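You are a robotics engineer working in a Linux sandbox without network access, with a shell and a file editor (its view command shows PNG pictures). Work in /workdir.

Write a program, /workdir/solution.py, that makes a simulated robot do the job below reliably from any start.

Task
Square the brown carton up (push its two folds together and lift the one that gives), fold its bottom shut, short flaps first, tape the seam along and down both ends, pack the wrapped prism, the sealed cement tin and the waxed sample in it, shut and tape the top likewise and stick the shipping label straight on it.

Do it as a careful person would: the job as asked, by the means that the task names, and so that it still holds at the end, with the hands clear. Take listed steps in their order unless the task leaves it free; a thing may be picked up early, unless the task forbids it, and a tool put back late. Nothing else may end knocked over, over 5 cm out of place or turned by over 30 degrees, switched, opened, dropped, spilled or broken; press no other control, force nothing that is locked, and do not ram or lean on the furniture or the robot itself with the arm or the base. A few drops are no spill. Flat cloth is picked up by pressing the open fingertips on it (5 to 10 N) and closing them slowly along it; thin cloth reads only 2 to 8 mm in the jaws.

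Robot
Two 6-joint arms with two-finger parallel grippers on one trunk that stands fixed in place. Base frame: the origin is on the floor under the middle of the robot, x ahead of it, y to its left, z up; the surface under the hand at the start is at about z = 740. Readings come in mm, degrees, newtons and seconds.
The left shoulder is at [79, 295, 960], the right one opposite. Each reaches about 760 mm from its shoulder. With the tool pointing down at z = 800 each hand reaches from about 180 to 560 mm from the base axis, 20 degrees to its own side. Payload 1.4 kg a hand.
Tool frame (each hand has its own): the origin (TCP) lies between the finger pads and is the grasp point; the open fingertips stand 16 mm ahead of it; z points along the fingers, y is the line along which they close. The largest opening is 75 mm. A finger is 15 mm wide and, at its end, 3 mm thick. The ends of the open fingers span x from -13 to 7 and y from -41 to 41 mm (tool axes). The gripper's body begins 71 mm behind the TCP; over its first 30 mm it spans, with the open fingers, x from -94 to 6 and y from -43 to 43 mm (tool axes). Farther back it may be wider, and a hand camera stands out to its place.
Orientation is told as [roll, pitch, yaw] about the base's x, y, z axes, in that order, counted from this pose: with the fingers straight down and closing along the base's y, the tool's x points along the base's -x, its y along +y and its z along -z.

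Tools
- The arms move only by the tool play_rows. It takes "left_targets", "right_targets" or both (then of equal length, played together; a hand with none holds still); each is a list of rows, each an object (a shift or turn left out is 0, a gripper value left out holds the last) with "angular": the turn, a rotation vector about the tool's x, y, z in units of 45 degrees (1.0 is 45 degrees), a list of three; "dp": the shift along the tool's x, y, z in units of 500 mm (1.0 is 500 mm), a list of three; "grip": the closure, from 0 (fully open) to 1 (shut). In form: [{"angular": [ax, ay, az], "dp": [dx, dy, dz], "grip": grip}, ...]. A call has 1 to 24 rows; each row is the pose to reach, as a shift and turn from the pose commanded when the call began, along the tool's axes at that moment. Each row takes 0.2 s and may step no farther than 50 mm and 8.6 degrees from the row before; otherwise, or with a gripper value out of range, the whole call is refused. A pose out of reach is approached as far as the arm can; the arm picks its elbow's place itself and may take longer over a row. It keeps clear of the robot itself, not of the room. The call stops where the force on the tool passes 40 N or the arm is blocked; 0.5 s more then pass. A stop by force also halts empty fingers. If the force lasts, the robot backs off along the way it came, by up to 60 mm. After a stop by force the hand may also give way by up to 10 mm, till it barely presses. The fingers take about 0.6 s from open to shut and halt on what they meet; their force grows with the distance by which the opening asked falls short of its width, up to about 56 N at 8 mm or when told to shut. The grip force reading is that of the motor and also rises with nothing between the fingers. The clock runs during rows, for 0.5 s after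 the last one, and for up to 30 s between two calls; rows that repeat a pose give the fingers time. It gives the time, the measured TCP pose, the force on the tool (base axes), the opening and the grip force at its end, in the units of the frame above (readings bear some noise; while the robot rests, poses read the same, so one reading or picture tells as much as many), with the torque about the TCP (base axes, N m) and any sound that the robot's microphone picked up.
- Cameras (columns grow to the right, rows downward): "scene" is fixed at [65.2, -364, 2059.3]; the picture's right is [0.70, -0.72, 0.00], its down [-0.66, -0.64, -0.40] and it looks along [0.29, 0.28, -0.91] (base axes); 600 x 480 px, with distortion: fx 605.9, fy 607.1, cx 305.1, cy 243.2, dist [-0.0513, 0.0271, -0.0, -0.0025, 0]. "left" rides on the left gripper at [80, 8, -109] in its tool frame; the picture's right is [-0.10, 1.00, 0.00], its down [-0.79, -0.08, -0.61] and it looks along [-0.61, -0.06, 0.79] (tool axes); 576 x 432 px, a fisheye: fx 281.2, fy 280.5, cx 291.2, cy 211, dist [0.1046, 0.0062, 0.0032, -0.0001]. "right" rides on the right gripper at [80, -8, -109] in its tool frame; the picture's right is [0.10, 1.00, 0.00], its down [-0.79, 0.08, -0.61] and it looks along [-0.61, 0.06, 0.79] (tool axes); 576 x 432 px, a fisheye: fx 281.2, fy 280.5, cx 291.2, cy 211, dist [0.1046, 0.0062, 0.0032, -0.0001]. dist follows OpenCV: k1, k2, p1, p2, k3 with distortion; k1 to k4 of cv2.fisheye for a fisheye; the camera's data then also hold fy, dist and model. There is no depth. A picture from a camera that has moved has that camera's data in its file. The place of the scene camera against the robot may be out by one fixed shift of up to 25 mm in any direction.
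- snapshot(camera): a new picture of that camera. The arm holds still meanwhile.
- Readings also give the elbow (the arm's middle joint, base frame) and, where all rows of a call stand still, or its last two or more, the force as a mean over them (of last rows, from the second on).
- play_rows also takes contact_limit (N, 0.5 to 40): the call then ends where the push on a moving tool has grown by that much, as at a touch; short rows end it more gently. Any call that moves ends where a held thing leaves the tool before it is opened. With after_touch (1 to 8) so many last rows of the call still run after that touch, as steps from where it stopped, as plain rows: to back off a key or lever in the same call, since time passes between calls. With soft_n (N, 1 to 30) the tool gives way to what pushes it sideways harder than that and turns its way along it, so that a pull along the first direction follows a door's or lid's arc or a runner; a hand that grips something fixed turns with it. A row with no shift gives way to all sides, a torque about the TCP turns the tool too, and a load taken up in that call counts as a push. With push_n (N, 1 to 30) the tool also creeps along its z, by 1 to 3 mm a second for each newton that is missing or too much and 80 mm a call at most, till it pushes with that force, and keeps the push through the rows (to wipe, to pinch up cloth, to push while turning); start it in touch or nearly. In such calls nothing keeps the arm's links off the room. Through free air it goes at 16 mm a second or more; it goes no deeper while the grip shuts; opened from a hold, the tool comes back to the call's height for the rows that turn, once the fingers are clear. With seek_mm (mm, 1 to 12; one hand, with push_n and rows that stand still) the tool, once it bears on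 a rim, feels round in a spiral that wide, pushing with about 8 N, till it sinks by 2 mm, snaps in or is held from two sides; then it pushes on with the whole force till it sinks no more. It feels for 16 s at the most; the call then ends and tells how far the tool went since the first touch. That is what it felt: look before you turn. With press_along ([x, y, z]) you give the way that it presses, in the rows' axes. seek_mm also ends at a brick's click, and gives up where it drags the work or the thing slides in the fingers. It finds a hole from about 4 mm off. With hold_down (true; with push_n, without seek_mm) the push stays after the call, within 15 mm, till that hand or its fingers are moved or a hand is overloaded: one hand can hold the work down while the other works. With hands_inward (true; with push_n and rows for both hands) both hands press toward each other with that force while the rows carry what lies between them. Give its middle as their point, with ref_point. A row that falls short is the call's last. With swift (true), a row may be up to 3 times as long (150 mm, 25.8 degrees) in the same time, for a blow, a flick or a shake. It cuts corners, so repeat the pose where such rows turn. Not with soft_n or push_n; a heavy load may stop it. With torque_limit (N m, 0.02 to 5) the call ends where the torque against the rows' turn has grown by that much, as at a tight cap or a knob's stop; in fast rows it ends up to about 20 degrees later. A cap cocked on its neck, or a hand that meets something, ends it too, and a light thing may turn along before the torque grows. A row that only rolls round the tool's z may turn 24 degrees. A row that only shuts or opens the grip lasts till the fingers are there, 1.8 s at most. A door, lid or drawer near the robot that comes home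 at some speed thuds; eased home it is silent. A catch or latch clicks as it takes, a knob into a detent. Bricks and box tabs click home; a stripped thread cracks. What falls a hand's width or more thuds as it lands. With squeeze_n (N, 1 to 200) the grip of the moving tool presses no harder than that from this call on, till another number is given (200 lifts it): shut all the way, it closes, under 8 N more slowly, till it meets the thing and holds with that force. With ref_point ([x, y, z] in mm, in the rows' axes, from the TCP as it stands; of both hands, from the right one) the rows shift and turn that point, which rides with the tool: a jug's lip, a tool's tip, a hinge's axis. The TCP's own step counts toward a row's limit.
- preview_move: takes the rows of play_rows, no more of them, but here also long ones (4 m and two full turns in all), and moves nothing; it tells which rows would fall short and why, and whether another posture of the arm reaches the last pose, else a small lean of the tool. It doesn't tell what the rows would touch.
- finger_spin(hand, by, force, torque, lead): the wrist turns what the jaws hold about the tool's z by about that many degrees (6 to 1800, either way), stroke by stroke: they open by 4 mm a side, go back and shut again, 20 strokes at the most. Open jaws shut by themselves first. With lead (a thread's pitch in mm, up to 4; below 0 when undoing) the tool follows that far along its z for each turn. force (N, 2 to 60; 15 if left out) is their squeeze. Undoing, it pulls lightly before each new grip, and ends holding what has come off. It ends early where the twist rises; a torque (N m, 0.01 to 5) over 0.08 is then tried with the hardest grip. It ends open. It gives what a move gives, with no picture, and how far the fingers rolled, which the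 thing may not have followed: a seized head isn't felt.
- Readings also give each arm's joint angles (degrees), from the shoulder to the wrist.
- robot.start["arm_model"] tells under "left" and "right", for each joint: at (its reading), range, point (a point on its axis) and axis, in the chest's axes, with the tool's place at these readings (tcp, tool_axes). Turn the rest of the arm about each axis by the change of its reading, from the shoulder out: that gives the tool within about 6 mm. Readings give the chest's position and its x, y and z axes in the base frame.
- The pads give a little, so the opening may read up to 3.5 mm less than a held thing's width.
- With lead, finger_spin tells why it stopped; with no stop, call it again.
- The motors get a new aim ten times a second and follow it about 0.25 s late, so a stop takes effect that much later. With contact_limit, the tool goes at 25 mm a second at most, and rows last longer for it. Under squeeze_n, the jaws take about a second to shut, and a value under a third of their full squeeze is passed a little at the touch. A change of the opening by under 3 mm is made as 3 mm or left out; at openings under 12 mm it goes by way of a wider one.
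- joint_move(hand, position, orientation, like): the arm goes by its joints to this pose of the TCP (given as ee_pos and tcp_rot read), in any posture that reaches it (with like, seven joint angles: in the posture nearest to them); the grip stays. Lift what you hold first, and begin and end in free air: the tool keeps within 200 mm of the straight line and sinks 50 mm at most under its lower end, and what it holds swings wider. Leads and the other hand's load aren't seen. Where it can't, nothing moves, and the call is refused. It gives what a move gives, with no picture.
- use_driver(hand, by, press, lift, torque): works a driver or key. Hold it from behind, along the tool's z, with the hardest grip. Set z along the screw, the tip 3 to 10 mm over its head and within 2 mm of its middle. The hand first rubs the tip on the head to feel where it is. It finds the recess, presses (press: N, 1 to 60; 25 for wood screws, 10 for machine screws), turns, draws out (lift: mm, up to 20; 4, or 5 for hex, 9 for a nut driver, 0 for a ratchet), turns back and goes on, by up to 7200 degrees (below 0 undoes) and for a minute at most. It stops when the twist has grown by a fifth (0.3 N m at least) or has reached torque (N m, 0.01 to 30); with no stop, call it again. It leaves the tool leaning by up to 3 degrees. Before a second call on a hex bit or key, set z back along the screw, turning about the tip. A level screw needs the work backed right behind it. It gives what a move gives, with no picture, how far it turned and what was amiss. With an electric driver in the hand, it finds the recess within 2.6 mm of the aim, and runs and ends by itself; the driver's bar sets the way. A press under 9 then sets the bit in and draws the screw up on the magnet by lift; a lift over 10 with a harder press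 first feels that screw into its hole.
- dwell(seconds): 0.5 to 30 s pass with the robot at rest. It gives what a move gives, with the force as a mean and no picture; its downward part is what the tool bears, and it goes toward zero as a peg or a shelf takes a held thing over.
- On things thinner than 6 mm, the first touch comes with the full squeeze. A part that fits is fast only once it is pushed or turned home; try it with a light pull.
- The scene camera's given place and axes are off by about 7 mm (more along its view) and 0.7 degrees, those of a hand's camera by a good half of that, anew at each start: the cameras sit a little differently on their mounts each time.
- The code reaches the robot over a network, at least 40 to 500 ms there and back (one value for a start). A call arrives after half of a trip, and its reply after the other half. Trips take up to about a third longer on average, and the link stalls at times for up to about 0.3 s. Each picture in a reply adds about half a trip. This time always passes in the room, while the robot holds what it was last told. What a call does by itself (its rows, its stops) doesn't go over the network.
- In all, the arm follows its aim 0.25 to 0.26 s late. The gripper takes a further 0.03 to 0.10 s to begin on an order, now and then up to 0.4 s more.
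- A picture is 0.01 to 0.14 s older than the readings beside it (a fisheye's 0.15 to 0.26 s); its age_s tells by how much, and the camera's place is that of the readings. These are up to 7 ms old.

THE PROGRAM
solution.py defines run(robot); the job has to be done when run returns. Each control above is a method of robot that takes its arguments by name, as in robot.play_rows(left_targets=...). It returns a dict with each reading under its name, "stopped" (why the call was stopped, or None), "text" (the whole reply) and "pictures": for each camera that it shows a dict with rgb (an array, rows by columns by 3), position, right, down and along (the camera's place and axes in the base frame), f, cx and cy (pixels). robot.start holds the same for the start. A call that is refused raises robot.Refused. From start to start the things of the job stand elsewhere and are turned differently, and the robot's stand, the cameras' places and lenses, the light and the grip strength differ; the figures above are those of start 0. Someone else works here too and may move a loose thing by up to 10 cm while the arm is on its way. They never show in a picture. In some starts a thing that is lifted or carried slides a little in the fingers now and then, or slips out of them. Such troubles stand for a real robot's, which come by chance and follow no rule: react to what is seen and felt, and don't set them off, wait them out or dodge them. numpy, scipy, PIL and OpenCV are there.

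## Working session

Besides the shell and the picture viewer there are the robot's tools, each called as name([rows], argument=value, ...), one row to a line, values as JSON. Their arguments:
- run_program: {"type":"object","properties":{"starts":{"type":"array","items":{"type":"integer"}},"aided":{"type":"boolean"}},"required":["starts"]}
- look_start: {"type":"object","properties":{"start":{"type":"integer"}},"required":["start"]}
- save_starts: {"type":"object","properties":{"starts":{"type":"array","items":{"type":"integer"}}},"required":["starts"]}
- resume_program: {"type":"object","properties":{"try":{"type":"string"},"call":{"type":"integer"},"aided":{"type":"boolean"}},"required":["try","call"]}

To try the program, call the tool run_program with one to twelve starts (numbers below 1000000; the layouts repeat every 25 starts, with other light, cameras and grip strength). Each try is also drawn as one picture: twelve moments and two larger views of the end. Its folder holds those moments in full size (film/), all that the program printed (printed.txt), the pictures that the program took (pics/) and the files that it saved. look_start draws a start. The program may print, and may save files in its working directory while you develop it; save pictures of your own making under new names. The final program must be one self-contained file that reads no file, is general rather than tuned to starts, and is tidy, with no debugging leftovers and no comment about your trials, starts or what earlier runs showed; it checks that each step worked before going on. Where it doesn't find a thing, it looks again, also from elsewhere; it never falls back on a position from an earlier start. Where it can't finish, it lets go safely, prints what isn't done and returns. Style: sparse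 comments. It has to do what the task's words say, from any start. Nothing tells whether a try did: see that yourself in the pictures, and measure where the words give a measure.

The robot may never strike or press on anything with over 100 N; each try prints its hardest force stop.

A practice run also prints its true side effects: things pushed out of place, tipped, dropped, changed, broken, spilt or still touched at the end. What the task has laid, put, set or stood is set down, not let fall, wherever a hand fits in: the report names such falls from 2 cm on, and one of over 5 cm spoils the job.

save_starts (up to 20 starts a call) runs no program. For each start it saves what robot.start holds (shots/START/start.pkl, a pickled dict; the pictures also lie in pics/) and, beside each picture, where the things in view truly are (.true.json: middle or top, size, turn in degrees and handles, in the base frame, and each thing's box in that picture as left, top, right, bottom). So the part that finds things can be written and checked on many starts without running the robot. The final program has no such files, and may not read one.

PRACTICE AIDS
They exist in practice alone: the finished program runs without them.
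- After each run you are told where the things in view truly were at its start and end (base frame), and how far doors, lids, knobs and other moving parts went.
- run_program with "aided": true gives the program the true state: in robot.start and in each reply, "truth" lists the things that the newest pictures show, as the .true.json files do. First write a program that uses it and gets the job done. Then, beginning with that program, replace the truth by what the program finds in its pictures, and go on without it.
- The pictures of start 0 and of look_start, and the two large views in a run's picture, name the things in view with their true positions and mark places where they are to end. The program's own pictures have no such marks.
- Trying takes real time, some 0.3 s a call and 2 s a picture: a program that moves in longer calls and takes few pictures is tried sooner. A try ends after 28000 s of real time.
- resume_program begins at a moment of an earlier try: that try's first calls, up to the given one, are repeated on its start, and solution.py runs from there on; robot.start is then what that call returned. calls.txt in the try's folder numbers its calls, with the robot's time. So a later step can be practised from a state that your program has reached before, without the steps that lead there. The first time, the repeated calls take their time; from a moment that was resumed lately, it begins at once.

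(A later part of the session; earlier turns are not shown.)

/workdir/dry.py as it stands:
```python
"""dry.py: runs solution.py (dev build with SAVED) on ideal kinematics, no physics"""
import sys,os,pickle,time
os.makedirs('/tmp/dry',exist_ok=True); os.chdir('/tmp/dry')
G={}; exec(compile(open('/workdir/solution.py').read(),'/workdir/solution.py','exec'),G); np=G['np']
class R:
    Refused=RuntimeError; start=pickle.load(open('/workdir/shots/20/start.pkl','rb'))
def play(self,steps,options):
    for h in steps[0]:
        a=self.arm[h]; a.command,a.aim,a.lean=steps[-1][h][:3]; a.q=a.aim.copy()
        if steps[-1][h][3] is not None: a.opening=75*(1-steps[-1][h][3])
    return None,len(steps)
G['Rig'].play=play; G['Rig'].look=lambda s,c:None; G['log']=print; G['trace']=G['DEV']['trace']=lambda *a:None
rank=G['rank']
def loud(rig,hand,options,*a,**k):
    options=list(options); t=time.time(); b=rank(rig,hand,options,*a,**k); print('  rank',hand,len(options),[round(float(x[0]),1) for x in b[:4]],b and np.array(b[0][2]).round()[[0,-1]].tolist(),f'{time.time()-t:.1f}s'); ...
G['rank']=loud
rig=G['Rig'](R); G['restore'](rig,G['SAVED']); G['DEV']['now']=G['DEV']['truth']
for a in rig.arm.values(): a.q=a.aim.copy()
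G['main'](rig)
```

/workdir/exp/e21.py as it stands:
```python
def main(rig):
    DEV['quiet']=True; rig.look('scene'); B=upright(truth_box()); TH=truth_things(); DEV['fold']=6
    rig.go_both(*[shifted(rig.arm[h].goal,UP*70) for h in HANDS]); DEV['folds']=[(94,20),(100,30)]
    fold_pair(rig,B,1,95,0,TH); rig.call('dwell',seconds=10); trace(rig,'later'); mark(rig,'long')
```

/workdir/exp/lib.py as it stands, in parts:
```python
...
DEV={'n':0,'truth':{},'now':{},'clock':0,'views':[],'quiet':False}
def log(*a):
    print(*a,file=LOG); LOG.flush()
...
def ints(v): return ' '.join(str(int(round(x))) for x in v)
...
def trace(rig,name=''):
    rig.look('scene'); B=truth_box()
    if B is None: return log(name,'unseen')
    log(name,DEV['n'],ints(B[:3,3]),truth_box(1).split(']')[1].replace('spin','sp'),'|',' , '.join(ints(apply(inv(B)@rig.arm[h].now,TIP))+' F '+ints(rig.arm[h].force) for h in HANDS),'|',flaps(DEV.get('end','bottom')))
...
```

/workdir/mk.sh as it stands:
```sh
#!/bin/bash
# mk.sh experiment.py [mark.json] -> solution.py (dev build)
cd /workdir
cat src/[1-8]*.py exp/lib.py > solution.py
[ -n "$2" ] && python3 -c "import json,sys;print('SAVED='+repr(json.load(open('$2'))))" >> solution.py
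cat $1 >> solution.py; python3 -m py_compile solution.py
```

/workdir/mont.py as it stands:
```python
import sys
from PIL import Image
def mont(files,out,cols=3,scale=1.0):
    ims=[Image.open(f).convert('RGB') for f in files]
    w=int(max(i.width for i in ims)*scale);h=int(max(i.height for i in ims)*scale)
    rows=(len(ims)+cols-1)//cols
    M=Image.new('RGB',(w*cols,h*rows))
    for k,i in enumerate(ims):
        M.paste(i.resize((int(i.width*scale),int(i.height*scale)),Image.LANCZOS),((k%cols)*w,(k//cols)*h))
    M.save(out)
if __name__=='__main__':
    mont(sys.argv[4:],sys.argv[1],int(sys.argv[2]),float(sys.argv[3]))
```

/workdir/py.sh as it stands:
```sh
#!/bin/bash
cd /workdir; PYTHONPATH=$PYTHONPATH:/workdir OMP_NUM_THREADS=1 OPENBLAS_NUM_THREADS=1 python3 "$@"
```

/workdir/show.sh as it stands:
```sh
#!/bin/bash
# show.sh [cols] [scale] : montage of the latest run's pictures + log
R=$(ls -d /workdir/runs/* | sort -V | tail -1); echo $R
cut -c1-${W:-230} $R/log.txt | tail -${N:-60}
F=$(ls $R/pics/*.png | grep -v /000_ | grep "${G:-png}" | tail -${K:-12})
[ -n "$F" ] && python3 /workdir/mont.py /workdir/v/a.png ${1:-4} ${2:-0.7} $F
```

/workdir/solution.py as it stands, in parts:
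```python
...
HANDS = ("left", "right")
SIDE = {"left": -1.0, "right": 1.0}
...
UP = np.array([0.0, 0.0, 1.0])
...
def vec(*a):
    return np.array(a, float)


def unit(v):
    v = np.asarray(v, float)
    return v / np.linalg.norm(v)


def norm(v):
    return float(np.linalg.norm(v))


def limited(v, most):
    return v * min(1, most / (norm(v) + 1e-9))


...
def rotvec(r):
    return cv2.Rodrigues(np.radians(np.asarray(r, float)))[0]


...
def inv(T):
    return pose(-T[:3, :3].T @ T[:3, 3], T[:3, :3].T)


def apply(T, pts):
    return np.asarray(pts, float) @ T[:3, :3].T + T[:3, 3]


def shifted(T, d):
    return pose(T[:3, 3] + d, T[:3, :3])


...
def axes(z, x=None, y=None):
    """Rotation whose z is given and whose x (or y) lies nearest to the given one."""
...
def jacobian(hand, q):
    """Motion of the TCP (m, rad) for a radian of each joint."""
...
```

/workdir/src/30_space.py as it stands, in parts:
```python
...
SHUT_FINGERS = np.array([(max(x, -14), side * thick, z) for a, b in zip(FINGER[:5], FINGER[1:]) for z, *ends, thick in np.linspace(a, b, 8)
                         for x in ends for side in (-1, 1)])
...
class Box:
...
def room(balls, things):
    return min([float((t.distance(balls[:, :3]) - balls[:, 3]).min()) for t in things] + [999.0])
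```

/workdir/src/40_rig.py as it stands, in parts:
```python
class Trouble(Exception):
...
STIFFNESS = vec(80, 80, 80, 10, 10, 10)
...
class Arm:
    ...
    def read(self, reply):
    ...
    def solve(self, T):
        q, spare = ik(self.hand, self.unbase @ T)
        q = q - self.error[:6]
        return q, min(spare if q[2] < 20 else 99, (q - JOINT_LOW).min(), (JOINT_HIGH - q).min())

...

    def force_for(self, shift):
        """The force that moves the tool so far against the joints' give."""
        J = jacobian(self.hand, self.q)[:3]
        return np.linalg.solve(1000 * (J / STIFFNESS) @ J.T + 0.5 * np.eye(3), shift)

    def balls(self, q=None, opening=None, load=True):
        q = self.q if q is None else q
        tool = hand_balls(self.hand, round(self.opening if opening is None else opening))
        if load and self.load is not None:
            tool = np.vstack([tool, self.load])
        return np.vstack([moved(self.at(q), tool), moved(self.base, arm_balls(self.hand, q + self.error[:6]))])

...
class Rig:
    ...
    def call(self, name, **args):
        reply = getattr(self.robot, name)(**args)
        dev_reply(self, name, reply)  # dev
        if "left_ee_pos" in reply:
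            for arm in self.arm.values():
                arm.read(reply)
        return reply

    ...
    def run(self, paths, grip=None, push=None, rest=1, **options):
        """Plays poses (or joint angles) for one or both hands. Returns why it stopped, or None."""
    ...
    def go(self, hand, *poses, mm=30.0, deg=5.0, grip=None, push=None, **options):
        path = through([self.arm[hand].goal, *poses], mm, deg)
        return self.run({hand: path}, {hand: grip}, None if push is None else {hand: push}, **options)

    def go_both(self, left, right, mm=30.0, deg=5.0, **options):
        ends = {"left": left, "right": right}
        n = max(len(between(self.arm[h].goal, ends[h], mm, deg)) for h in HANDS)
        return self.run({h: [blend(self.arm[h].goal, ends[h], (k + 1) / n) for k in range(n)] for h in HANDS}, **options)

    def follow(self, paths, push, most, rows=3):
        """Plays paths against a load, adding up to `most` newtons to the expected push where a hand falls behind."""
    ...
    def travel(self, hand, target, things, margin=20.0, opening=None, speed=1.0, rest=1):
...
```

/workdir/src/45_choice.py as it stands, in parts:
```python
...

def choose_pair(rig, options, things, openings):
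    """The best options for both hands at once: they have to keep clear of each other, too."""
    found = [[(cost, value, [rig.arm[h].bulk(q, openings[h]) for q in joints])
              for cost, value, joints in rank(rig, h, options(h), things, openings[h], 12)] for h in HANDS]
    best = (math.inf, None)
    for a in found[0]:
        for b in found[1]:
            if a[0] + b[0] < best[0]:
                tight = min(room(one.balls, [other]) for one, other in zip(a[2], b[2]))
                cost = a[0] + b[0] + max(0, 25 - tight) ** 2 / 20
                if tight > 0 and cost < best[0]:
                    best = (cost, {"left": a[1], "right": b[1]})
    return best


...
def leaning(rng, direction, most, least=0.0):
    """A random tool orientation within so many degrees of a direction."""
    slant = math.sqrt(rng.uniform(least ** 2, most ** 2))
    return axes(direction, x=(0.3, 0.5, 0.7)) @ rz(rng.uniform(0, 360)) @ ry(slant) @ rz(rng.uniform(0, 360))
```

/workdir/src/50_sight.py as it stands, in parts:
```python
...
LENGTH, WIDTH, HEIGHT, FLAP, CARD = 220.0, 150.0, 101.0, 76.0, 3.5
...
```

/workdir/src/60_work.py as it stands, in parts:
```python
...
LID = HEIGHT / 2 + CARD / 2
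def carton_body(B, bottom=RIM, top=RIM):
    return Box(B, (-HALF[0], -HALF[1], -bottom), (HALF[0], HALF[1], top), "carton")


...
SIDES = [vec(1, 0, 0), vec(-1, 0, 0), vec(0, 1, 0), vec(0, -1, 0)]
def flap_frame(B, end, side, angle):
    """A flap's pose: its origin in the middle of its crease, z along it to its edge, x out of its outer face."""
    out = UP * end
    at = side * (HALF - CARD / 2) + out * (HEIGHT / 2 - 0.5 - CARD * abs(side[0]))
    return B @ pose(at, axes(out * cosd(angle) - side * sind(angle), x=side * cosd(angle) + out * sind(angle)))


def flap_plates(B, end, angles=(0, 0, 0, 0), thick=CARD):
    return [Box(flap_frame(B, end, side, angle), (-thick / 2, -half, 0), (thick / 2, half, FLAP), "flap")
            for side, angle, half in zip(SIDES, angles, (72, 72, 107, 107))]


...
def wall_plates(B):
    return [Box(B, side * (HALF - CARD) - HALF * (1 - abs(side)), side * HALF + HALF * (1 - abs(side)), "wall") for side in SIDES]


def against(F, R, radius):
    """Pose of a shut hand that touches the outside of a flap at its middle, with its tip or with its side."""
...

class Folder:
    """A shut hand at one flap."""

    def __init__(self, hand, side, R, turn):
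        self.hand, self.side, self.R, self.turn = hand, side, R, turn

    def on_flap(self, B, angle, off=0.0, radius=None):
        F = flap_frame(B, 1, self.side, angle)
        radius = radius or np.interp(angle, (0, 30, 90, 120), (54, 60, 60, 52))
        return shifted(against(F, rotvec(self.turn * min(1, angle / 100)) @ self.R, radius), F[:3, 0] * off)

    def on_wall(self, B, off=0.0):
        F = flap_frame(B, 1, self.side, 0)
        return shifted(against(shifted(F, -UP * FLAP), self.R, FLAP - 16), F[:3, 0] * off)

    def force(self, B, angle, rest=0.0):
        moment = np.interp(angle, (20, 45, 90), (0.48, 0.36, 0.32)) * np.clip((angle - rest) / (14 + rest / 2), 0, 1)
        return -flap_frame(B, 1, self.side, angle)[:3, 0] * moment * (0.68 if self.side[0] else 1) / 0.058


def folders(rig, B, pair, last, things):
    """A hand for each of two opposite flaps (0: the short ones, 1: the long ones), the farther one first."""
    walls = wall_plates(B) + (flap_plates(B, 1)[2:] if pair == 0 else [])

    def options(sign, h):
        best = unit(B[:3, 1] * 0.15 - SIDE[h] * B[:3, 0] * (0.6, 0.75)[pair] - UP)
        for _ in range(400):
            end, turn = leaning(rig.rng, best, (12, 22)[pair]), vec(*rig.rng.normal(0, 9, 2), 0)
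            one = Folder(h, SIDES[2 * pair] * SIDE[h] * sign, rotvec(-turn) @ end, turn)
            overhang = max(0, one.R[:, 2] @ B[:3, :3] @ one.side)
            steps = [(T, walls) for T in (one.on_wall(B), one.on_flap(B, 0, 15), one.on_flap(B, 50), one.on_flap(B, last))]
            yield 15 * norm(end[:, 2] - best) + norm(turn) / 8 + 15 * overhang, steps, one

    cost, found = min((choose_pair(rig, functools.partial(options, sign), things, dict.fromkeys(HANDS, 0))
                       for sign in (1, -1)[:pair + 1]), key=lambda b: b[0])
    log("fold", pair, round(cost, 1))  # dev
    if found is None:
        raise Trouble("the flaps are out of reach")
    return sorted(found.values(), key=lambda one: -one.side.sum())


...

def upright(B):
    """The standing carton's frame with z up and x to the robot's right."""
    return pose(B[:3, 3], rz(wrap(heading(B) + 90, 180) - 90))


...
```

```bash
cd /workdir
python3 - <<'E'
s=open('/workdir/src/60_work.py').read()
a=s.index("class Folder"); b=s.index("def upright")
s=s[:a]+'''class Folder:
    """A hand at one flap: shut, or open with both fingertips side by side along the crease."""

    def __init__(self, hand, side, R, turn, opening):
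        self.hand, self.side, self.R, self.turn, self.opening = hand, side, R, turn, opening
        self.moment = 260.0 if side[0] else 380.0

    def on_flap(self, B, angle, off=0.0, radius=None):
        F = flap_frame(B, 1, self.side, angle)
        radius = radius or np.interp(angle, (90, 120), (60, 52))
        return shifted(against(F, rotvec(self.turn * min(1, angle / 110)) @ self.R, radius), F[:3, 0] * off)

    def on_wall(self, B, off=0.0):
        F = flap_frame(B, 1, self.side, 0)
        return shifted(against(shifted(F, -UP * FLAP), self.R, FLAP - 14), F[:3, 0] * off)

    def force(self, B, angle, rest=0.0):
        return -flap_frame(B, 1, self.side, angle)[:3, 0] * self.moment / 60 * np.clip((angle - rest) / (16 + rest / 2), 0, 1)

    def skid(self, arm, B, angle):
        """How readily the soft wrist lets the tip run along the flap; it runs away at 1."""
        F = flap_frame(B, 1, self.side, angle)[:3, :3]
        C = F.T @ arm.give(arm.solve(self.on_flap(B, angle))[0]) @ F
        return self.moment / 60 ** 2 * (math.sqrt(C[0, 0] * C[2, 2]) - C[0, 2])


def folders(rig, B, pair, last, things):
    """A hand for each of two opposite flaps (0: the short ones, 1: the long ones), the farther one first."""
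    walls = wall_plates(B) + (flap_plates(B, 1)[2:] if pair == 0 else [])

    def options(h, side):
        out = B[:3, :3] @ side
        crease, best = np.cross(UP, out), unit(B[:3, 1] * 0.15 - SIDE[h] * B[:3, 0] * 0.6 - UP)
        for _ in range(200 if side[1] > 0 else 60):
            if side[1] > 0:
                end, turn = leaning(rig.rng, best, 22), vec(*rig.rng.normal(0, 9, 2), 0)
                one = Folder(h, side, rotvec(-turn) @ end, turn, 0)
                cost = 10 * norm(end[:, 2] - best) + norm(turn) / 8 + 15 * max(0, one.R[:, 2] @ out)
            else:
                lean, end = rig.rng.uniform(45, 85), rig.rng.uniform(*((27, 34), (30, 55))[pair])
                R = rotvec(crease * lean) @ axes(-UP, x=out * rig.rng.choice((1, -1)))
                one, cost = Folder(h, side, R, crease * (end - lean), (40, 70)[pair]), 0
            cost += 60 * max(0, max(one.skid(rig.arm[h], B, a) for a in (15, 35, 55)) - 0.4) ** 2
            yield cost, [(T, walls) for T in (one.on_wall(B), one.on_flap(B, 0, 15), one.on_flap(B, 50), one.on_flap(B, last))], one

    def apart(a, b):
        return min(room(x.balls, [y]) for x, y in [(a[0], y) for y in b] + [(x, b[0]) for x in a] + [(a[3], b[3])] * (pair == 0))

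    cost, found = min((choose_pair(rig, lambda h: options(h, SIDES[2 * pair] * SIDE[h] * sign), things,
                                   {h: (40, 0 if SIDE[h] * sign > 0 else 70)[pair] for h in HANDS}, apart)
                       for sign in (1, -1)[:pair + 1]), key=lambda b: b[0])
    if found is None:
        raise Trouble("the flaps are out of reach")
    log("fold", pair, round(cost, 1), [(h, f.side, f.R[:, 2], [round(float(f.skid(rig.arm[h], B, a)), 2) for a in (15, 35, 55, 75)]) for h, f in found.items()])  # dev
    return sorted(found.values(), key=lambda one: -one.side.sum())


def break_flap(rig, B, one, stop, last=90):
    """Folds one flap while the other hand keeps the carton from sliding. Returns the carton's pose as that hand feels it."""
    arm, post, out = rig.arm[one.hand], rig.arm[stop], B[:3, :3] @ one.side
    stand, began, extra, now = post.aim, post.now, np.zeros(3), B
    for angles in np.linspace(0, last, 22)[1:].reshape(-1, 3):
        forces = [one.force(now, a) + extra for a in angles]
        rig.run({one.hand: [one.on_flap(now, a) for a in angles], stop: [stand]}, rest=0,
                push={one.hand: forces, stop: [out * max(0, -f @ out + 0.3 * f[2]) for f in forces]})
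        lag = (arm.goal - arm.now)[:3, 3]
        if DEV.get('chunk'): log('      lag', ints(lag), 'extra', extra)  # dev
        if norm(lag) > 35:
            raise Trouble("a fingertip ran off its flap")
        extra = limited(extra + 0.5 * arm.force_for(lag), 3)
        now = shifted(B, out * ((post.now - began)[:3, 3] @ out))
    return now


def fold_pair(rig, B, pair, last, hold, things):
    one, two = folders(rig, B, pair, last, things)
    for f, radius in ((one, None), (two, 20)):
        rig.travel(f.hand, f.on_flap(B, 0, 15, radius), things + [carton_body(B)], opening=f.opening)
    rig.go_both(**{one.hand: one.on_flap(B, 0), two.hand: two.on_flap(B, 0, 0, 20)}, mm=5)
    DEV['chunk'] = DEV.get('fold', 0)  # dev
    B = break_flap(rig, B, one, two.hand)
    DEV['chunk'] = 0; trace(rig, "first")  # dev
    rig.go(one.hand, one.on_flap(B, 70), one.on_flap(B, 45, 10), one.on_flap(B, 0, 15), one.on_wall(B, 15), mm=12)
    rig.go(two.hand, two.on_flap(B, 0, 10, 20), two.on_flap(B, 0, 10), mm=12)
    rig.go_both(**{one.hand: one.on_wall(B), two.hand: two.on_flap(B, 0)}, mm=5)
    DEV['chunk'] = DEV.get('fold', 0)  # dev
    B = break_flap(rig, B, two, one.hand)
    DEV['chunk'] = 0; trace(rig, "second")  # dev
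    rig.go(two.hand, two.on_flap(B, 70), two.on_flap(B, 45, 10), mm=12)
    rig.go(one.hand, one.on_wall(B, 15), one.on_flap(B, 0, 15), mm=12)
    if pair == 0:
        rig.go(one.hand, one.on_flap(B, 45, 10))
        angles = np.arange(last, 45, -5)[::-1]
        rig.follow({f.hand: [f.on_flap(B, a) for a in angles] for f in (one, two)},
                   {f.hand: [f.force(B, a, 45) for a in angles] for f in (one, two)}, 3, 4)
        trace(rig, f"in {last} {hold}")  # dev
        rig.call("dwell", seconds=hold)
        rig.run({f.hand: [f.on_flap(B, a, (last - a) / 4) for a in np.linspace(last, last * 0.55, 8)] for f in (one, two)})
    rig.go_both(**{f.hand: shifted(rig.arm[f.hand].goal, UP * (65, 30)[pair] + B[:3, :3] @ f.side * 30) for f in (one, two)})
    trace(rig, "rest")  # dev


'''+s[b:]
open('/workdir/src/60_work.py','w').write(s)
s=open('/workdir/src/40_rig.py').read()
a=s.index("    def force_for"); b=s.index("    def balls(self")
s=s[:a]+'''    def give(self, q):
        """How far (mm) the tool gives to a newton."""
        J = jacobian(self.hand, q)[:3]
        return 1000 * (J / STIFFNESS) @ J.T + 0.5 * np.eye(3)

    def force_for(self, shift):
        return np.linalg.solve(self.give(self.q), shift)

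'''+s[b:]
open('/workdir/src/40_rig.py','w').write(s)
s=open('/workdir/src/45_choice.py').read()
s=s.replace('''def choose_pair(rig, options, things, openings):''','''def in_step(a, b):
    return min(room(one.balls, [other]) for one, other in zip(a, b))


def choose_pair(rig, options, things, openings, apart=in_step):''').replace("tight = min(room(one.balls, [other]) for one, other in zip(a[2], b[2]))","tight = apart(a[2], b[2])")
open('/workdir/src/45_choice.py','w').write(s)
s=open('/workdir/dry.py').read()
s=s.replace("    Refused=RuntimeError;","    dwell=lambda **k:{}; Refused=RuntimeError;")
open('/workdir/dry.py','w').write(s)
E
sed -i "s/fold_pair(rig,B,1,95,0,TH).*/fold_pair(rig,B,1,90,0,TH); mark(rig,'long')/" exp/e21.py; ./mk.sh exp/e21.py runs/066_start20/mark_short.json && ./py.sh dry.py 2>&1 | grep -v lag | tail -7
```

```text
  rank left 60 [1.5, 1.5, 2.0, 2.1] [[71.0, 21.0, 110.0, 10.0, 147.0, 53.0], [58.0, 27.0, 88.0, 27.0, 130.0, 47.0]] 0.0s
  rank right 200 [11.0, 11.4, 11.5, 11.9] [[15.0, 40.0, 76.0, 40.0, 64.0, 75.0], [18.0, 22.0, 102.0, 29.0, 63.0, 79.0]] 0.1s
  rank left 200 [11.2, 11.8, 13.4, 15.5] [[39.0, 37.0, 81.0, 18.0, 73.0, -103.0], [43.0, 21.0, 102.0, 11.0, 71.0, -96.0]] 0.0s
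  rank right 60 [0.1, 0.2, 0.2, 0.2] [[60.0, 4.0, 142.0, -15.0, 145.0, 36.0], [47.0, 8.0, 122.0, 6.0, 129.0, 33.0]] 0.0s
fold 1 13.0 [('left', array([-0., -1., -0.]), array([ 0.9, -0. , -0.4]), [0.52, 0.38, 0.3, 0.28]), ('right', array([0., 1., 0.]), array([ 0.2,  0.5, -0.8]), [0.51, 0.56, 0.66, 0.78])]
!! spare right -8.8 [13.6 61.5 13.5 82.  63.6 74. ]
MARK long 115
```

```bash
cd /workdir && python3 - <<'E'
s=open('/workdir/src/60_work.py').read()
s=s.replace("(one.on_wall(B), one.on_flap(B, 0, 15), one.on_flap(B, 50)","(one.on_wall(B, 10), one.on_flap(B, 0, 15), one.on_flap(B, 50)").replace("one.on_wall(B, 15)","one.on_wall(B, 10)")
s=s.replace("UP * (65, 30)[pair] + B[:3, :3] @ f.side * 30)","UP * (65, 20)[pair])")
open('/workdir/src/60_work.py','w').write(s)
E
./mk.sh exp/e21.py runs/066_start20/mark_short.json && ./py.sh dry.py 2>&1 | grep -v lag | tail -3
```

```text
  rank right 60 [0.1, 0.2, 0.2, 0.2] [[62.0, 3.0, 143.0, -13.0, 147.0, 38.0], [47.0, 8.0, 122.0, 6.0, 129.0, 33.0]] 0.0s
fold 1 10.7 [('left', array([0., 1., 0.]), array([ 0.2, -0.7, -0.7]), [0.46, 0.5, 0.68, 0.94]), ('right', array([-0., -1., -0.]), array([ 0.9, -0. , -0.4]), [0.45, 0.29, 0.2, 0.18])]
MARK long 115
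```

resume_program(try="066_start20", call=115, aided=true)

```text
start 20: the program ran to its end; ended at 273 s after 38 calls; force stops 0; side effects: ship carton is still touched; ship carton back bottom is still touched; ship carton front bottom is still touched; picture: runs/073_start20/film.png
truly, at the start (base frame, mm): brown carton middle [463.0, -23.0, 742.0], turned -74.0 degrees; wrapped prism middle [385.0, 274.0, 760.0], turned -79.0 degrees; brown carton inside top [420.0, -35.0, 818.0], turned -74.0 degrees; sealed cement tin middle [476.0, 202.0, 760.0], turned -155.0 degrees; waxed sample middle [526.0, 292.0, 760.0], turned -165.0 degrees; shipping label middle [624.0, 200.0, 815.0], turned -95.0 degrees; brown carton left bottom flap middle [371.0, -13.0, 748.0], turned to 0.0 degrees (shut 90.0, open 0.0); brown carton front bottom flap middle [377.0, -48.0, 742.0], turned to 0.0 degrees (shut 90.0, open 0.0); brown carton left wall middle [453.0, 11.0, 748.0], turned to 2.0 degrees (shut 90.0, open 0.0); brown carton back bottom flap middle [419.0, -191.0, 751.0], turned to 0.0 degrees (shut 90.0, open 0.0); brown carton back wall middle [505.0, -167.0, 751.0], turned to 178.0 degrees (shut 90.0, open 0.0); brown carton left top flap middle [534.0, 35.0, 748.0], turned to 0.0 degrees (shut 90.0, open 0.0); brown carton front top flap middle [548.0, 2.0, 742.0], turned to 0.0 degrees (shut 90.0, open 0.0); label feeder middle [650.0, 198.0, 777.0], turned -95.0 degrees; brown carton back top flap middle [590.0, -142.0, 751.0], turned to 0.0 degrees (shut 90.0, open 0.0)
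truly, at the end (base frame, mm): brown carton middle [389.0, -41.0, 866.0], turned -88.0 degrees; wrapped prism middle [385.0, 274.0, 760.0], turned -79.0 degrees; brown carton inside top [465.0, -38.0, 911.0], turned -88.0 degrees; sealed cement tin middle [476.0, 202.0, 760.0], turned -155.0 degrees; waxed sample middle [526.0, 292.0, 760.0], turned -165.0 degrees; shipping label middle [624.0, 200.0, 815.0], turned -95.0 degrees; brown carton front bottom flap middle [390.0, -41.0, 955.0], turned to 1.6 degrees (shut 90.0, open 0.0); brown carton back bottom flap middle [509.0, -36.0, 936.0], turned to 61.1 degrees (shut 90.0, open 0.0); brown carton back wall middle [542.0, -35.0, 866.0], turned to 89.7 degrees (shut 90.0, open 0.0); brown carton right bottom flap middle [468.0, -111.0, 915.0], turned to 87.6 degrees (shut 90.0, open 0.0); brown carton right wall middle [469.0, -150.0, 866.0], turned to 90.3 degrees (shut 90.0, open 0.0); brown carton left bottom flap middle [463.0, 36.0, 915.0], turned to 88.0 degrees (shut 90.0, open 0.0); brown carton front top flap middle [387.0, -41.0, 778.0], turned to -2.4 degrees (shut 90.0, open 0.0); brown carton back top flap middle [540.0, -35.0, 778.0], turned to 3.3 degrees (shut 90.0, open 0.0); brown carton left wall middle [462.0, 74.0, 866.0], turned to 90.3 degrees (shut 90.0, open 0.0); brown carton right top flap middle [469.0, -150.0, 782.0], turned to -0.0 degrees (shut 90.0, open 0.0)
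truly, parts that move: brown carton left bottom flap turns from 90 (shut) to 0 (open) degrees: 0 at the start, 0 to 88.8 on the way, 88 at the end; brown carton front bottom flap turns from 90 (shut) to 0 (open) degrees: 0 at the start, -1.5 to 11.1 on the way, 1.6 at the end; brown carton left wall turns from 90 (shut) to 0 (open) degrees: 2 at the start, 2 to 92.3 on the way, 90.3 at the end; brown carton back bottom flap turns from 90 (shut) to 0 (open) degrees: 0 at the start, 0 to 65.2 on the way, 61.1 at the end; brown carton back wall turns from 90 (shut) to 0 (open) degrees: 178 at the start, 87.7 to 178 on the way, 89.7 at the end; brown carton left top flap turns from 90 (shut) to 0 (open) degrees: 0 at the start, 0 to 1.2 on the way, 1.2 at the end; brown carton front top flap turns from 90 (shut) to 0 (open) degrees: 0 at the start, -2.4 to 1.6 on the way, -2.4 at the end; brown carton back top flap turns from 90 (shut) to 0 (open) degrees: 0 at the start, 0 to 6 on the way, 3.3 at the end
```

```bash
cd /workdir && K=3 ./show.sh 3 0.6
```

```text
/workdir/runs/073_start20
fold 1 10.7 [('left', array([0., 1., 0.]), array([ 0.2, -0.7, -0.7]), [0.46, 0.5, 0.68, 0.94]), ('right', array([-0., -1., -0.]), array([ 0.9, -0. , -0.4]), [0.45, 0.29, 0.2, 0.18])]
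 123 430 -52 868  yaw -90.9 sp -179.0 tip -0.0 th 92.3 | 20 -81 -105 F 8 -3 0 , 6 77 -72 F -6 -2 0 | 87 88 4 14
      lag 2 0 4 extra [0. 0. 0.]
 125 430 -49 868  yaw -90.5 sp -178.6 tip -0.0 th 92.3 | 19 -58 -95 F 6 -2 2 , 8 77 -72 F -6 -1 1 | 87 88 4 31
      lag 8 1 10 extra [0.1 0.  0.2]
 127 429 -41 866  yaw -90.4 sp 180.0 tip 0.0 th 92.3 | 18 -46 -91 F 9 -3 2 , 16 78 -72 F -5 -2 0 | 87 88 4 40
      lag 3 -6 10 extra [0.5 0.3 0.7]
 129 429 -41 866  yaw -90.4 sp 180.0 tip 0.0 th 92.3 | 17 -44 -89 F 8 -2 4 , 16 77 -71 F -4 -2 1 | 87 88 4 42
      lag -5 -6 2 extra [ 0.6 -0.   1.2]
 131 429 -41 866  yaw -90.4 sp 180.0 tip 0.0 th 92.3 | 18 -35 -77 F 4 2 6 , 15 78 -71 F -4 -2 0 | 87 89 4 57
      lag -5 -8 3 extra [ 0.1 -0.4  1.4]
 133 429 -42 866  yaw -90.5 sp 180.0 tip 0.0 th 91.2 | 20 -32 -72 F 1 4 5 , 14 78 -71 F -4 -1 0 | 87 89 4 63
      lag -7 -8 -3 extra [-0.2 -1.   1.4]
 135 429 -42 866  yaw -90.5 sp 180.0 tip 0.0 th 91.2 | 29 -34 -69 F -2 3 6 , 14 78 -71 F -2 -2 0 | 88 89 4 65
      lag -12 1 -12 extra [-0.5 -1.8  1.1]
first 136 429 -42 866  yaw -90.5 sp 180.0 tip 0.0 th 91.2 | 29 -34 -69 F -2 3 6 , 14 78 -71 F -2 -2 0 | 88 89 4 65
 141 431 -38 867  yaw -90.4 sp 179.8 tip -0.0 th 90.4 | 47 -102 -42 F 6 0 0 , 21 67 -108 F -7 -2 0 | 87 88 11 54
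      lag 3 -1 1 extra [0. 0. 0.]
 143 439 -38 869  yaw -90.2 sp 178.0 tip -0.1 th 90.5 | 48 -91 -42 F 6 -1 2 , 23 70 -91 F -7 -3 -1 | 88 88 11 62
      lag 4 1 9 extra [ 0.9  0.  -0.3]
 145 443 -38 870  yaw -90.1 sp 176.9 tip -0.1 th 90.5 | 48 -87 -45 F 8 -1 2 , 24 73 -79 F -9 -2 1 | 88 88 10 62
      lag 9 2 12 extra [ 1.  -0.   0.5]
146 t269 r [361 -61 956] e[-18.6 -0.9 -6.6]/2.9 F[-10 -1 2] o69.9 g0 | l [533 -74 920] e[ 2.4 -4.7 8.3]/2.0 F[ 8 -1 2] o0.0 g38 ['right hand out of reach, approached as far as the arm can: row 1 (row 1: the arm would meet the othe
 147 445 -38 870  yaw -90.0 sp 176.4 tip -0.0 th 90.5 | 49 -86 -46 F 8 -1 2 , 23 74 -76 F -10 -1 2 | 88 88 10 63
      lag 19 1 7 extra [ 2.1 -0.1  1.1]
 149 455 -39 866  yaw -89.1 sp 180.0 tip 0.0 th 90.5 | 49 -83 -48 F 8 0 2 , 25 78 -60 F -9 -2 0 | 88 88 4 61
      lag 25 4 21 extra [ 3.   0.2 -0.1]
 151 464 -38 866  yaw -88.2 sp 180.0 tip 0.0 th 90.3 | 50 -79 -51 F 7 0 1 , 23 78 -51 F -10 -2 2 | 88 88 2 61
      lag 26 2 18 extra [3.  0.1 0. ]
152 t273 r [373 -63 925] e[-35.1 -2 -6.7]/4.8 F[-11 -3 3] o69.9 g0 | l [544 -71 927] e[14 -1.4 15 ]/4.7 F[ 6 -1 1] o0.0 g37 ['right hand out of reach, approached as far as the arm can: row 1 (row 1: the arm would meet the other ar
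 153 465 -38 866  yaw -88.2 sp 180.0 tip 0.0 th 90.3 | 49 -79 -51 F 6 -1 1 , 23 79 -51 F -11 -3 3 | 88 88 2 61
      lag 35 2 7 extra [ 3.   0.1 -0.1]
Traceback (most recent call last):
  File "solution.py", line 1268, in run
    try: main(rig)
         ~~~~^^^^^
  File "solution.py", line 1374, in main
    fold_pair(rig,B,1,90,0,TH); mark(rig,'long')
    ~~~~~~~~~^^^^^^^^^^^^^^^^^
  File "solution.py", line 1177, in fold_pair
    B = break_flap(rig, B, two, one.hand)
  File "solution.py", line 1159, in break_flap
    raise Trouble("a fingertip ran off its flap")
<run_path>.Trouble: a fingertip ran off its flap
```

View /workdir/v/a.png

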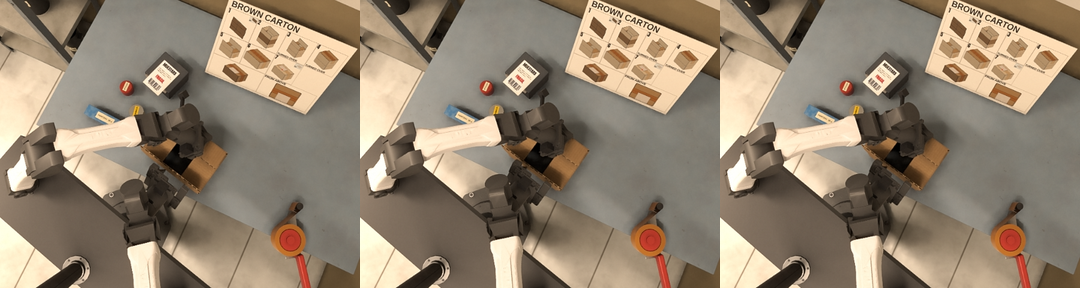

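```bash
cd /workdir
python3 - <<'E'
s=open('/workdir/src/60_work.py').read()
s=s.replace("260.0 if side[0] else 380.0","280.0 if side[0] else 410.0").replace("(16 + rest / 2)","(13 + rest / 2)")
s=s.replace('''    def skid(self''','''    def reached(self, B, T):
        """The angle to which the hand at T has pushed the flap."""
        p = apply(inv(flap_frame(B, 1, self.side, 0)) @ T, SHUT_FINGERS)
        radius = np.hypot(p[:, 0], p[:, 2])
        return np.degrees(np.arctan2(-p[:, 0], p[:, 2]) + CARD / 2 / radius)[radius < max(FLAP, radius.min() + 1)].max()

    def skid(self''')
s=s.replace('''    walls = wall_plates(B) + (flap_plates(B, 1)[2:] if pair == 0 else [])

    def options(h, side):
        out = B[:3, :3] @ side
''','''    walls = wall_plates(B) + flap_plates(B, 1)[2:] if pair == 0 else [carton_body(B, top=LID)]

    def options(h, side):
        out = B[:3, :3] @ side
        other = Box(flap_frame(B, 1, -side, 0), (-2, -107, 0), (25, 107, FLAP))
        near = [walls + [other, Box(flap_frame(B, 1, side, a), (-25, -107, 0), (2, 107, FLAP))] for a in (48, 0, 50, last)]
''')
s=s.replace("yield cost, [(T, walls) for T in (one.on_wall(B, 10), one.on_flap(B, 0, 15), one.on_flap(B, 50), one.on_flap(B, last))], one","yield cost, zip((one.on_wall(B, 10), one.on_flap(B, 0, 15), one.on_flap(B, 50), one.on_flap(B, last)), near), one")
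s=s.replace("        return min(room(x.balls, [y]) for x, y in [(a[0], y) for y in b] + [(x, b[0]) for x in a] + [(a[3], b[3])] * (pair == 0))",
"        alone = min(room(x.balls, [y]) for x, y in [(a[0], y) for y in b] + [(x, b[0]) for x in a]) - 20\n        return alone if pair else min(alone, room(a[3].balls, [b[3]]))")
a=s.index("    stand, began, extra, now = post"); b=s.index("def fold_pair")
s=s[:a]+'''    stand, began, extra, now, angle = post.aim, post.now, np.zeros(3), B, 0.0
    for _ in range(14):
        angles = np.linspace(angle, min(max(0, one.reached(now, arm.now)) + 13, last), 4)[1:]
        forces = [one.force(now, a) + extra for a in angles]
        rig.run({one.hand: [one.on_flap(now, a) for a in angles], stop: [stand]}, rest=0,
                push={one.hand: forces, stop: [out * max(0, -1.1 * f @ out + 0.2 * f[2]) for f in forces]})
        lag = (arm.goal - arm.now)[:3, 3]
        extra = limited(extra + 0.6 * arm.force_for(lag), 4.5)
        angle, now = angles[-1], shifted(B, out * ((post.now - began)[:3, 3] @ out))
        if DEV.get('chunk'): log('      lag', ints(lag), 'extra', extra, ints([angle, one.reached(now, arm.now)]))  # dev
        if norm(lag) > 35:
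            break
        if one.reached(now, arm.now) > last - 4:
            return now
    raise Trouble("a flap did not fold")


'''+s[b:]
open('/workdir/src/60_work.py','w').write(s)
E
./mk.sh exp/e21.py runs/066_start20/mark_short.json && ./py.sh dry.py 2>&1 | grep -v lag | tail -7
```

```text
  rank left 60 [2.2, 2.4, 2.7, 2.8] [[73.0, 21.0, 112.0, 6.0, 151.0, 53.0], [60.0, 25.0, 96.0, 17.0, 136.0, 45.0]] 0.0s
  rank right 200 [13.8, 22.5, 22.7, 22.8] [[14.0, 42.0, 72.0, 42.0, 64.0, 75.0], [18.0, 22.0, 102.0, 29.0, 63.0, 79.0]] 0.1s
  rank left 200 [37.2, 43.5, 44.2, 47.6] [[30.0, 46.0, 67.0, 27.0, 72.0, 83.0], [36.0, 29.0, 88.0, 26.0, 77.0, 87.0]] 0.0s
  rank right 60 [0.4, 0.4, 0.4, 0.5] [[63.0, 4.0, 145.0, -20.0, 149.0, 35.0], [46.0, 8.0, 120.0, 9.0, 127.0, 33.0]] 0.0s
fold 1 24.6 [('left', array([-0., -1., -0.]), array([ 0.9, -0. , -0.4]), [0.56, 0.41, 0.32, 0.3]), ('right', array([0., 1., 0.]), array([ 0. ,  0.8, -0.7]), [0.57, 0.66, 0.79, 0.88])]
MARK long 115
```

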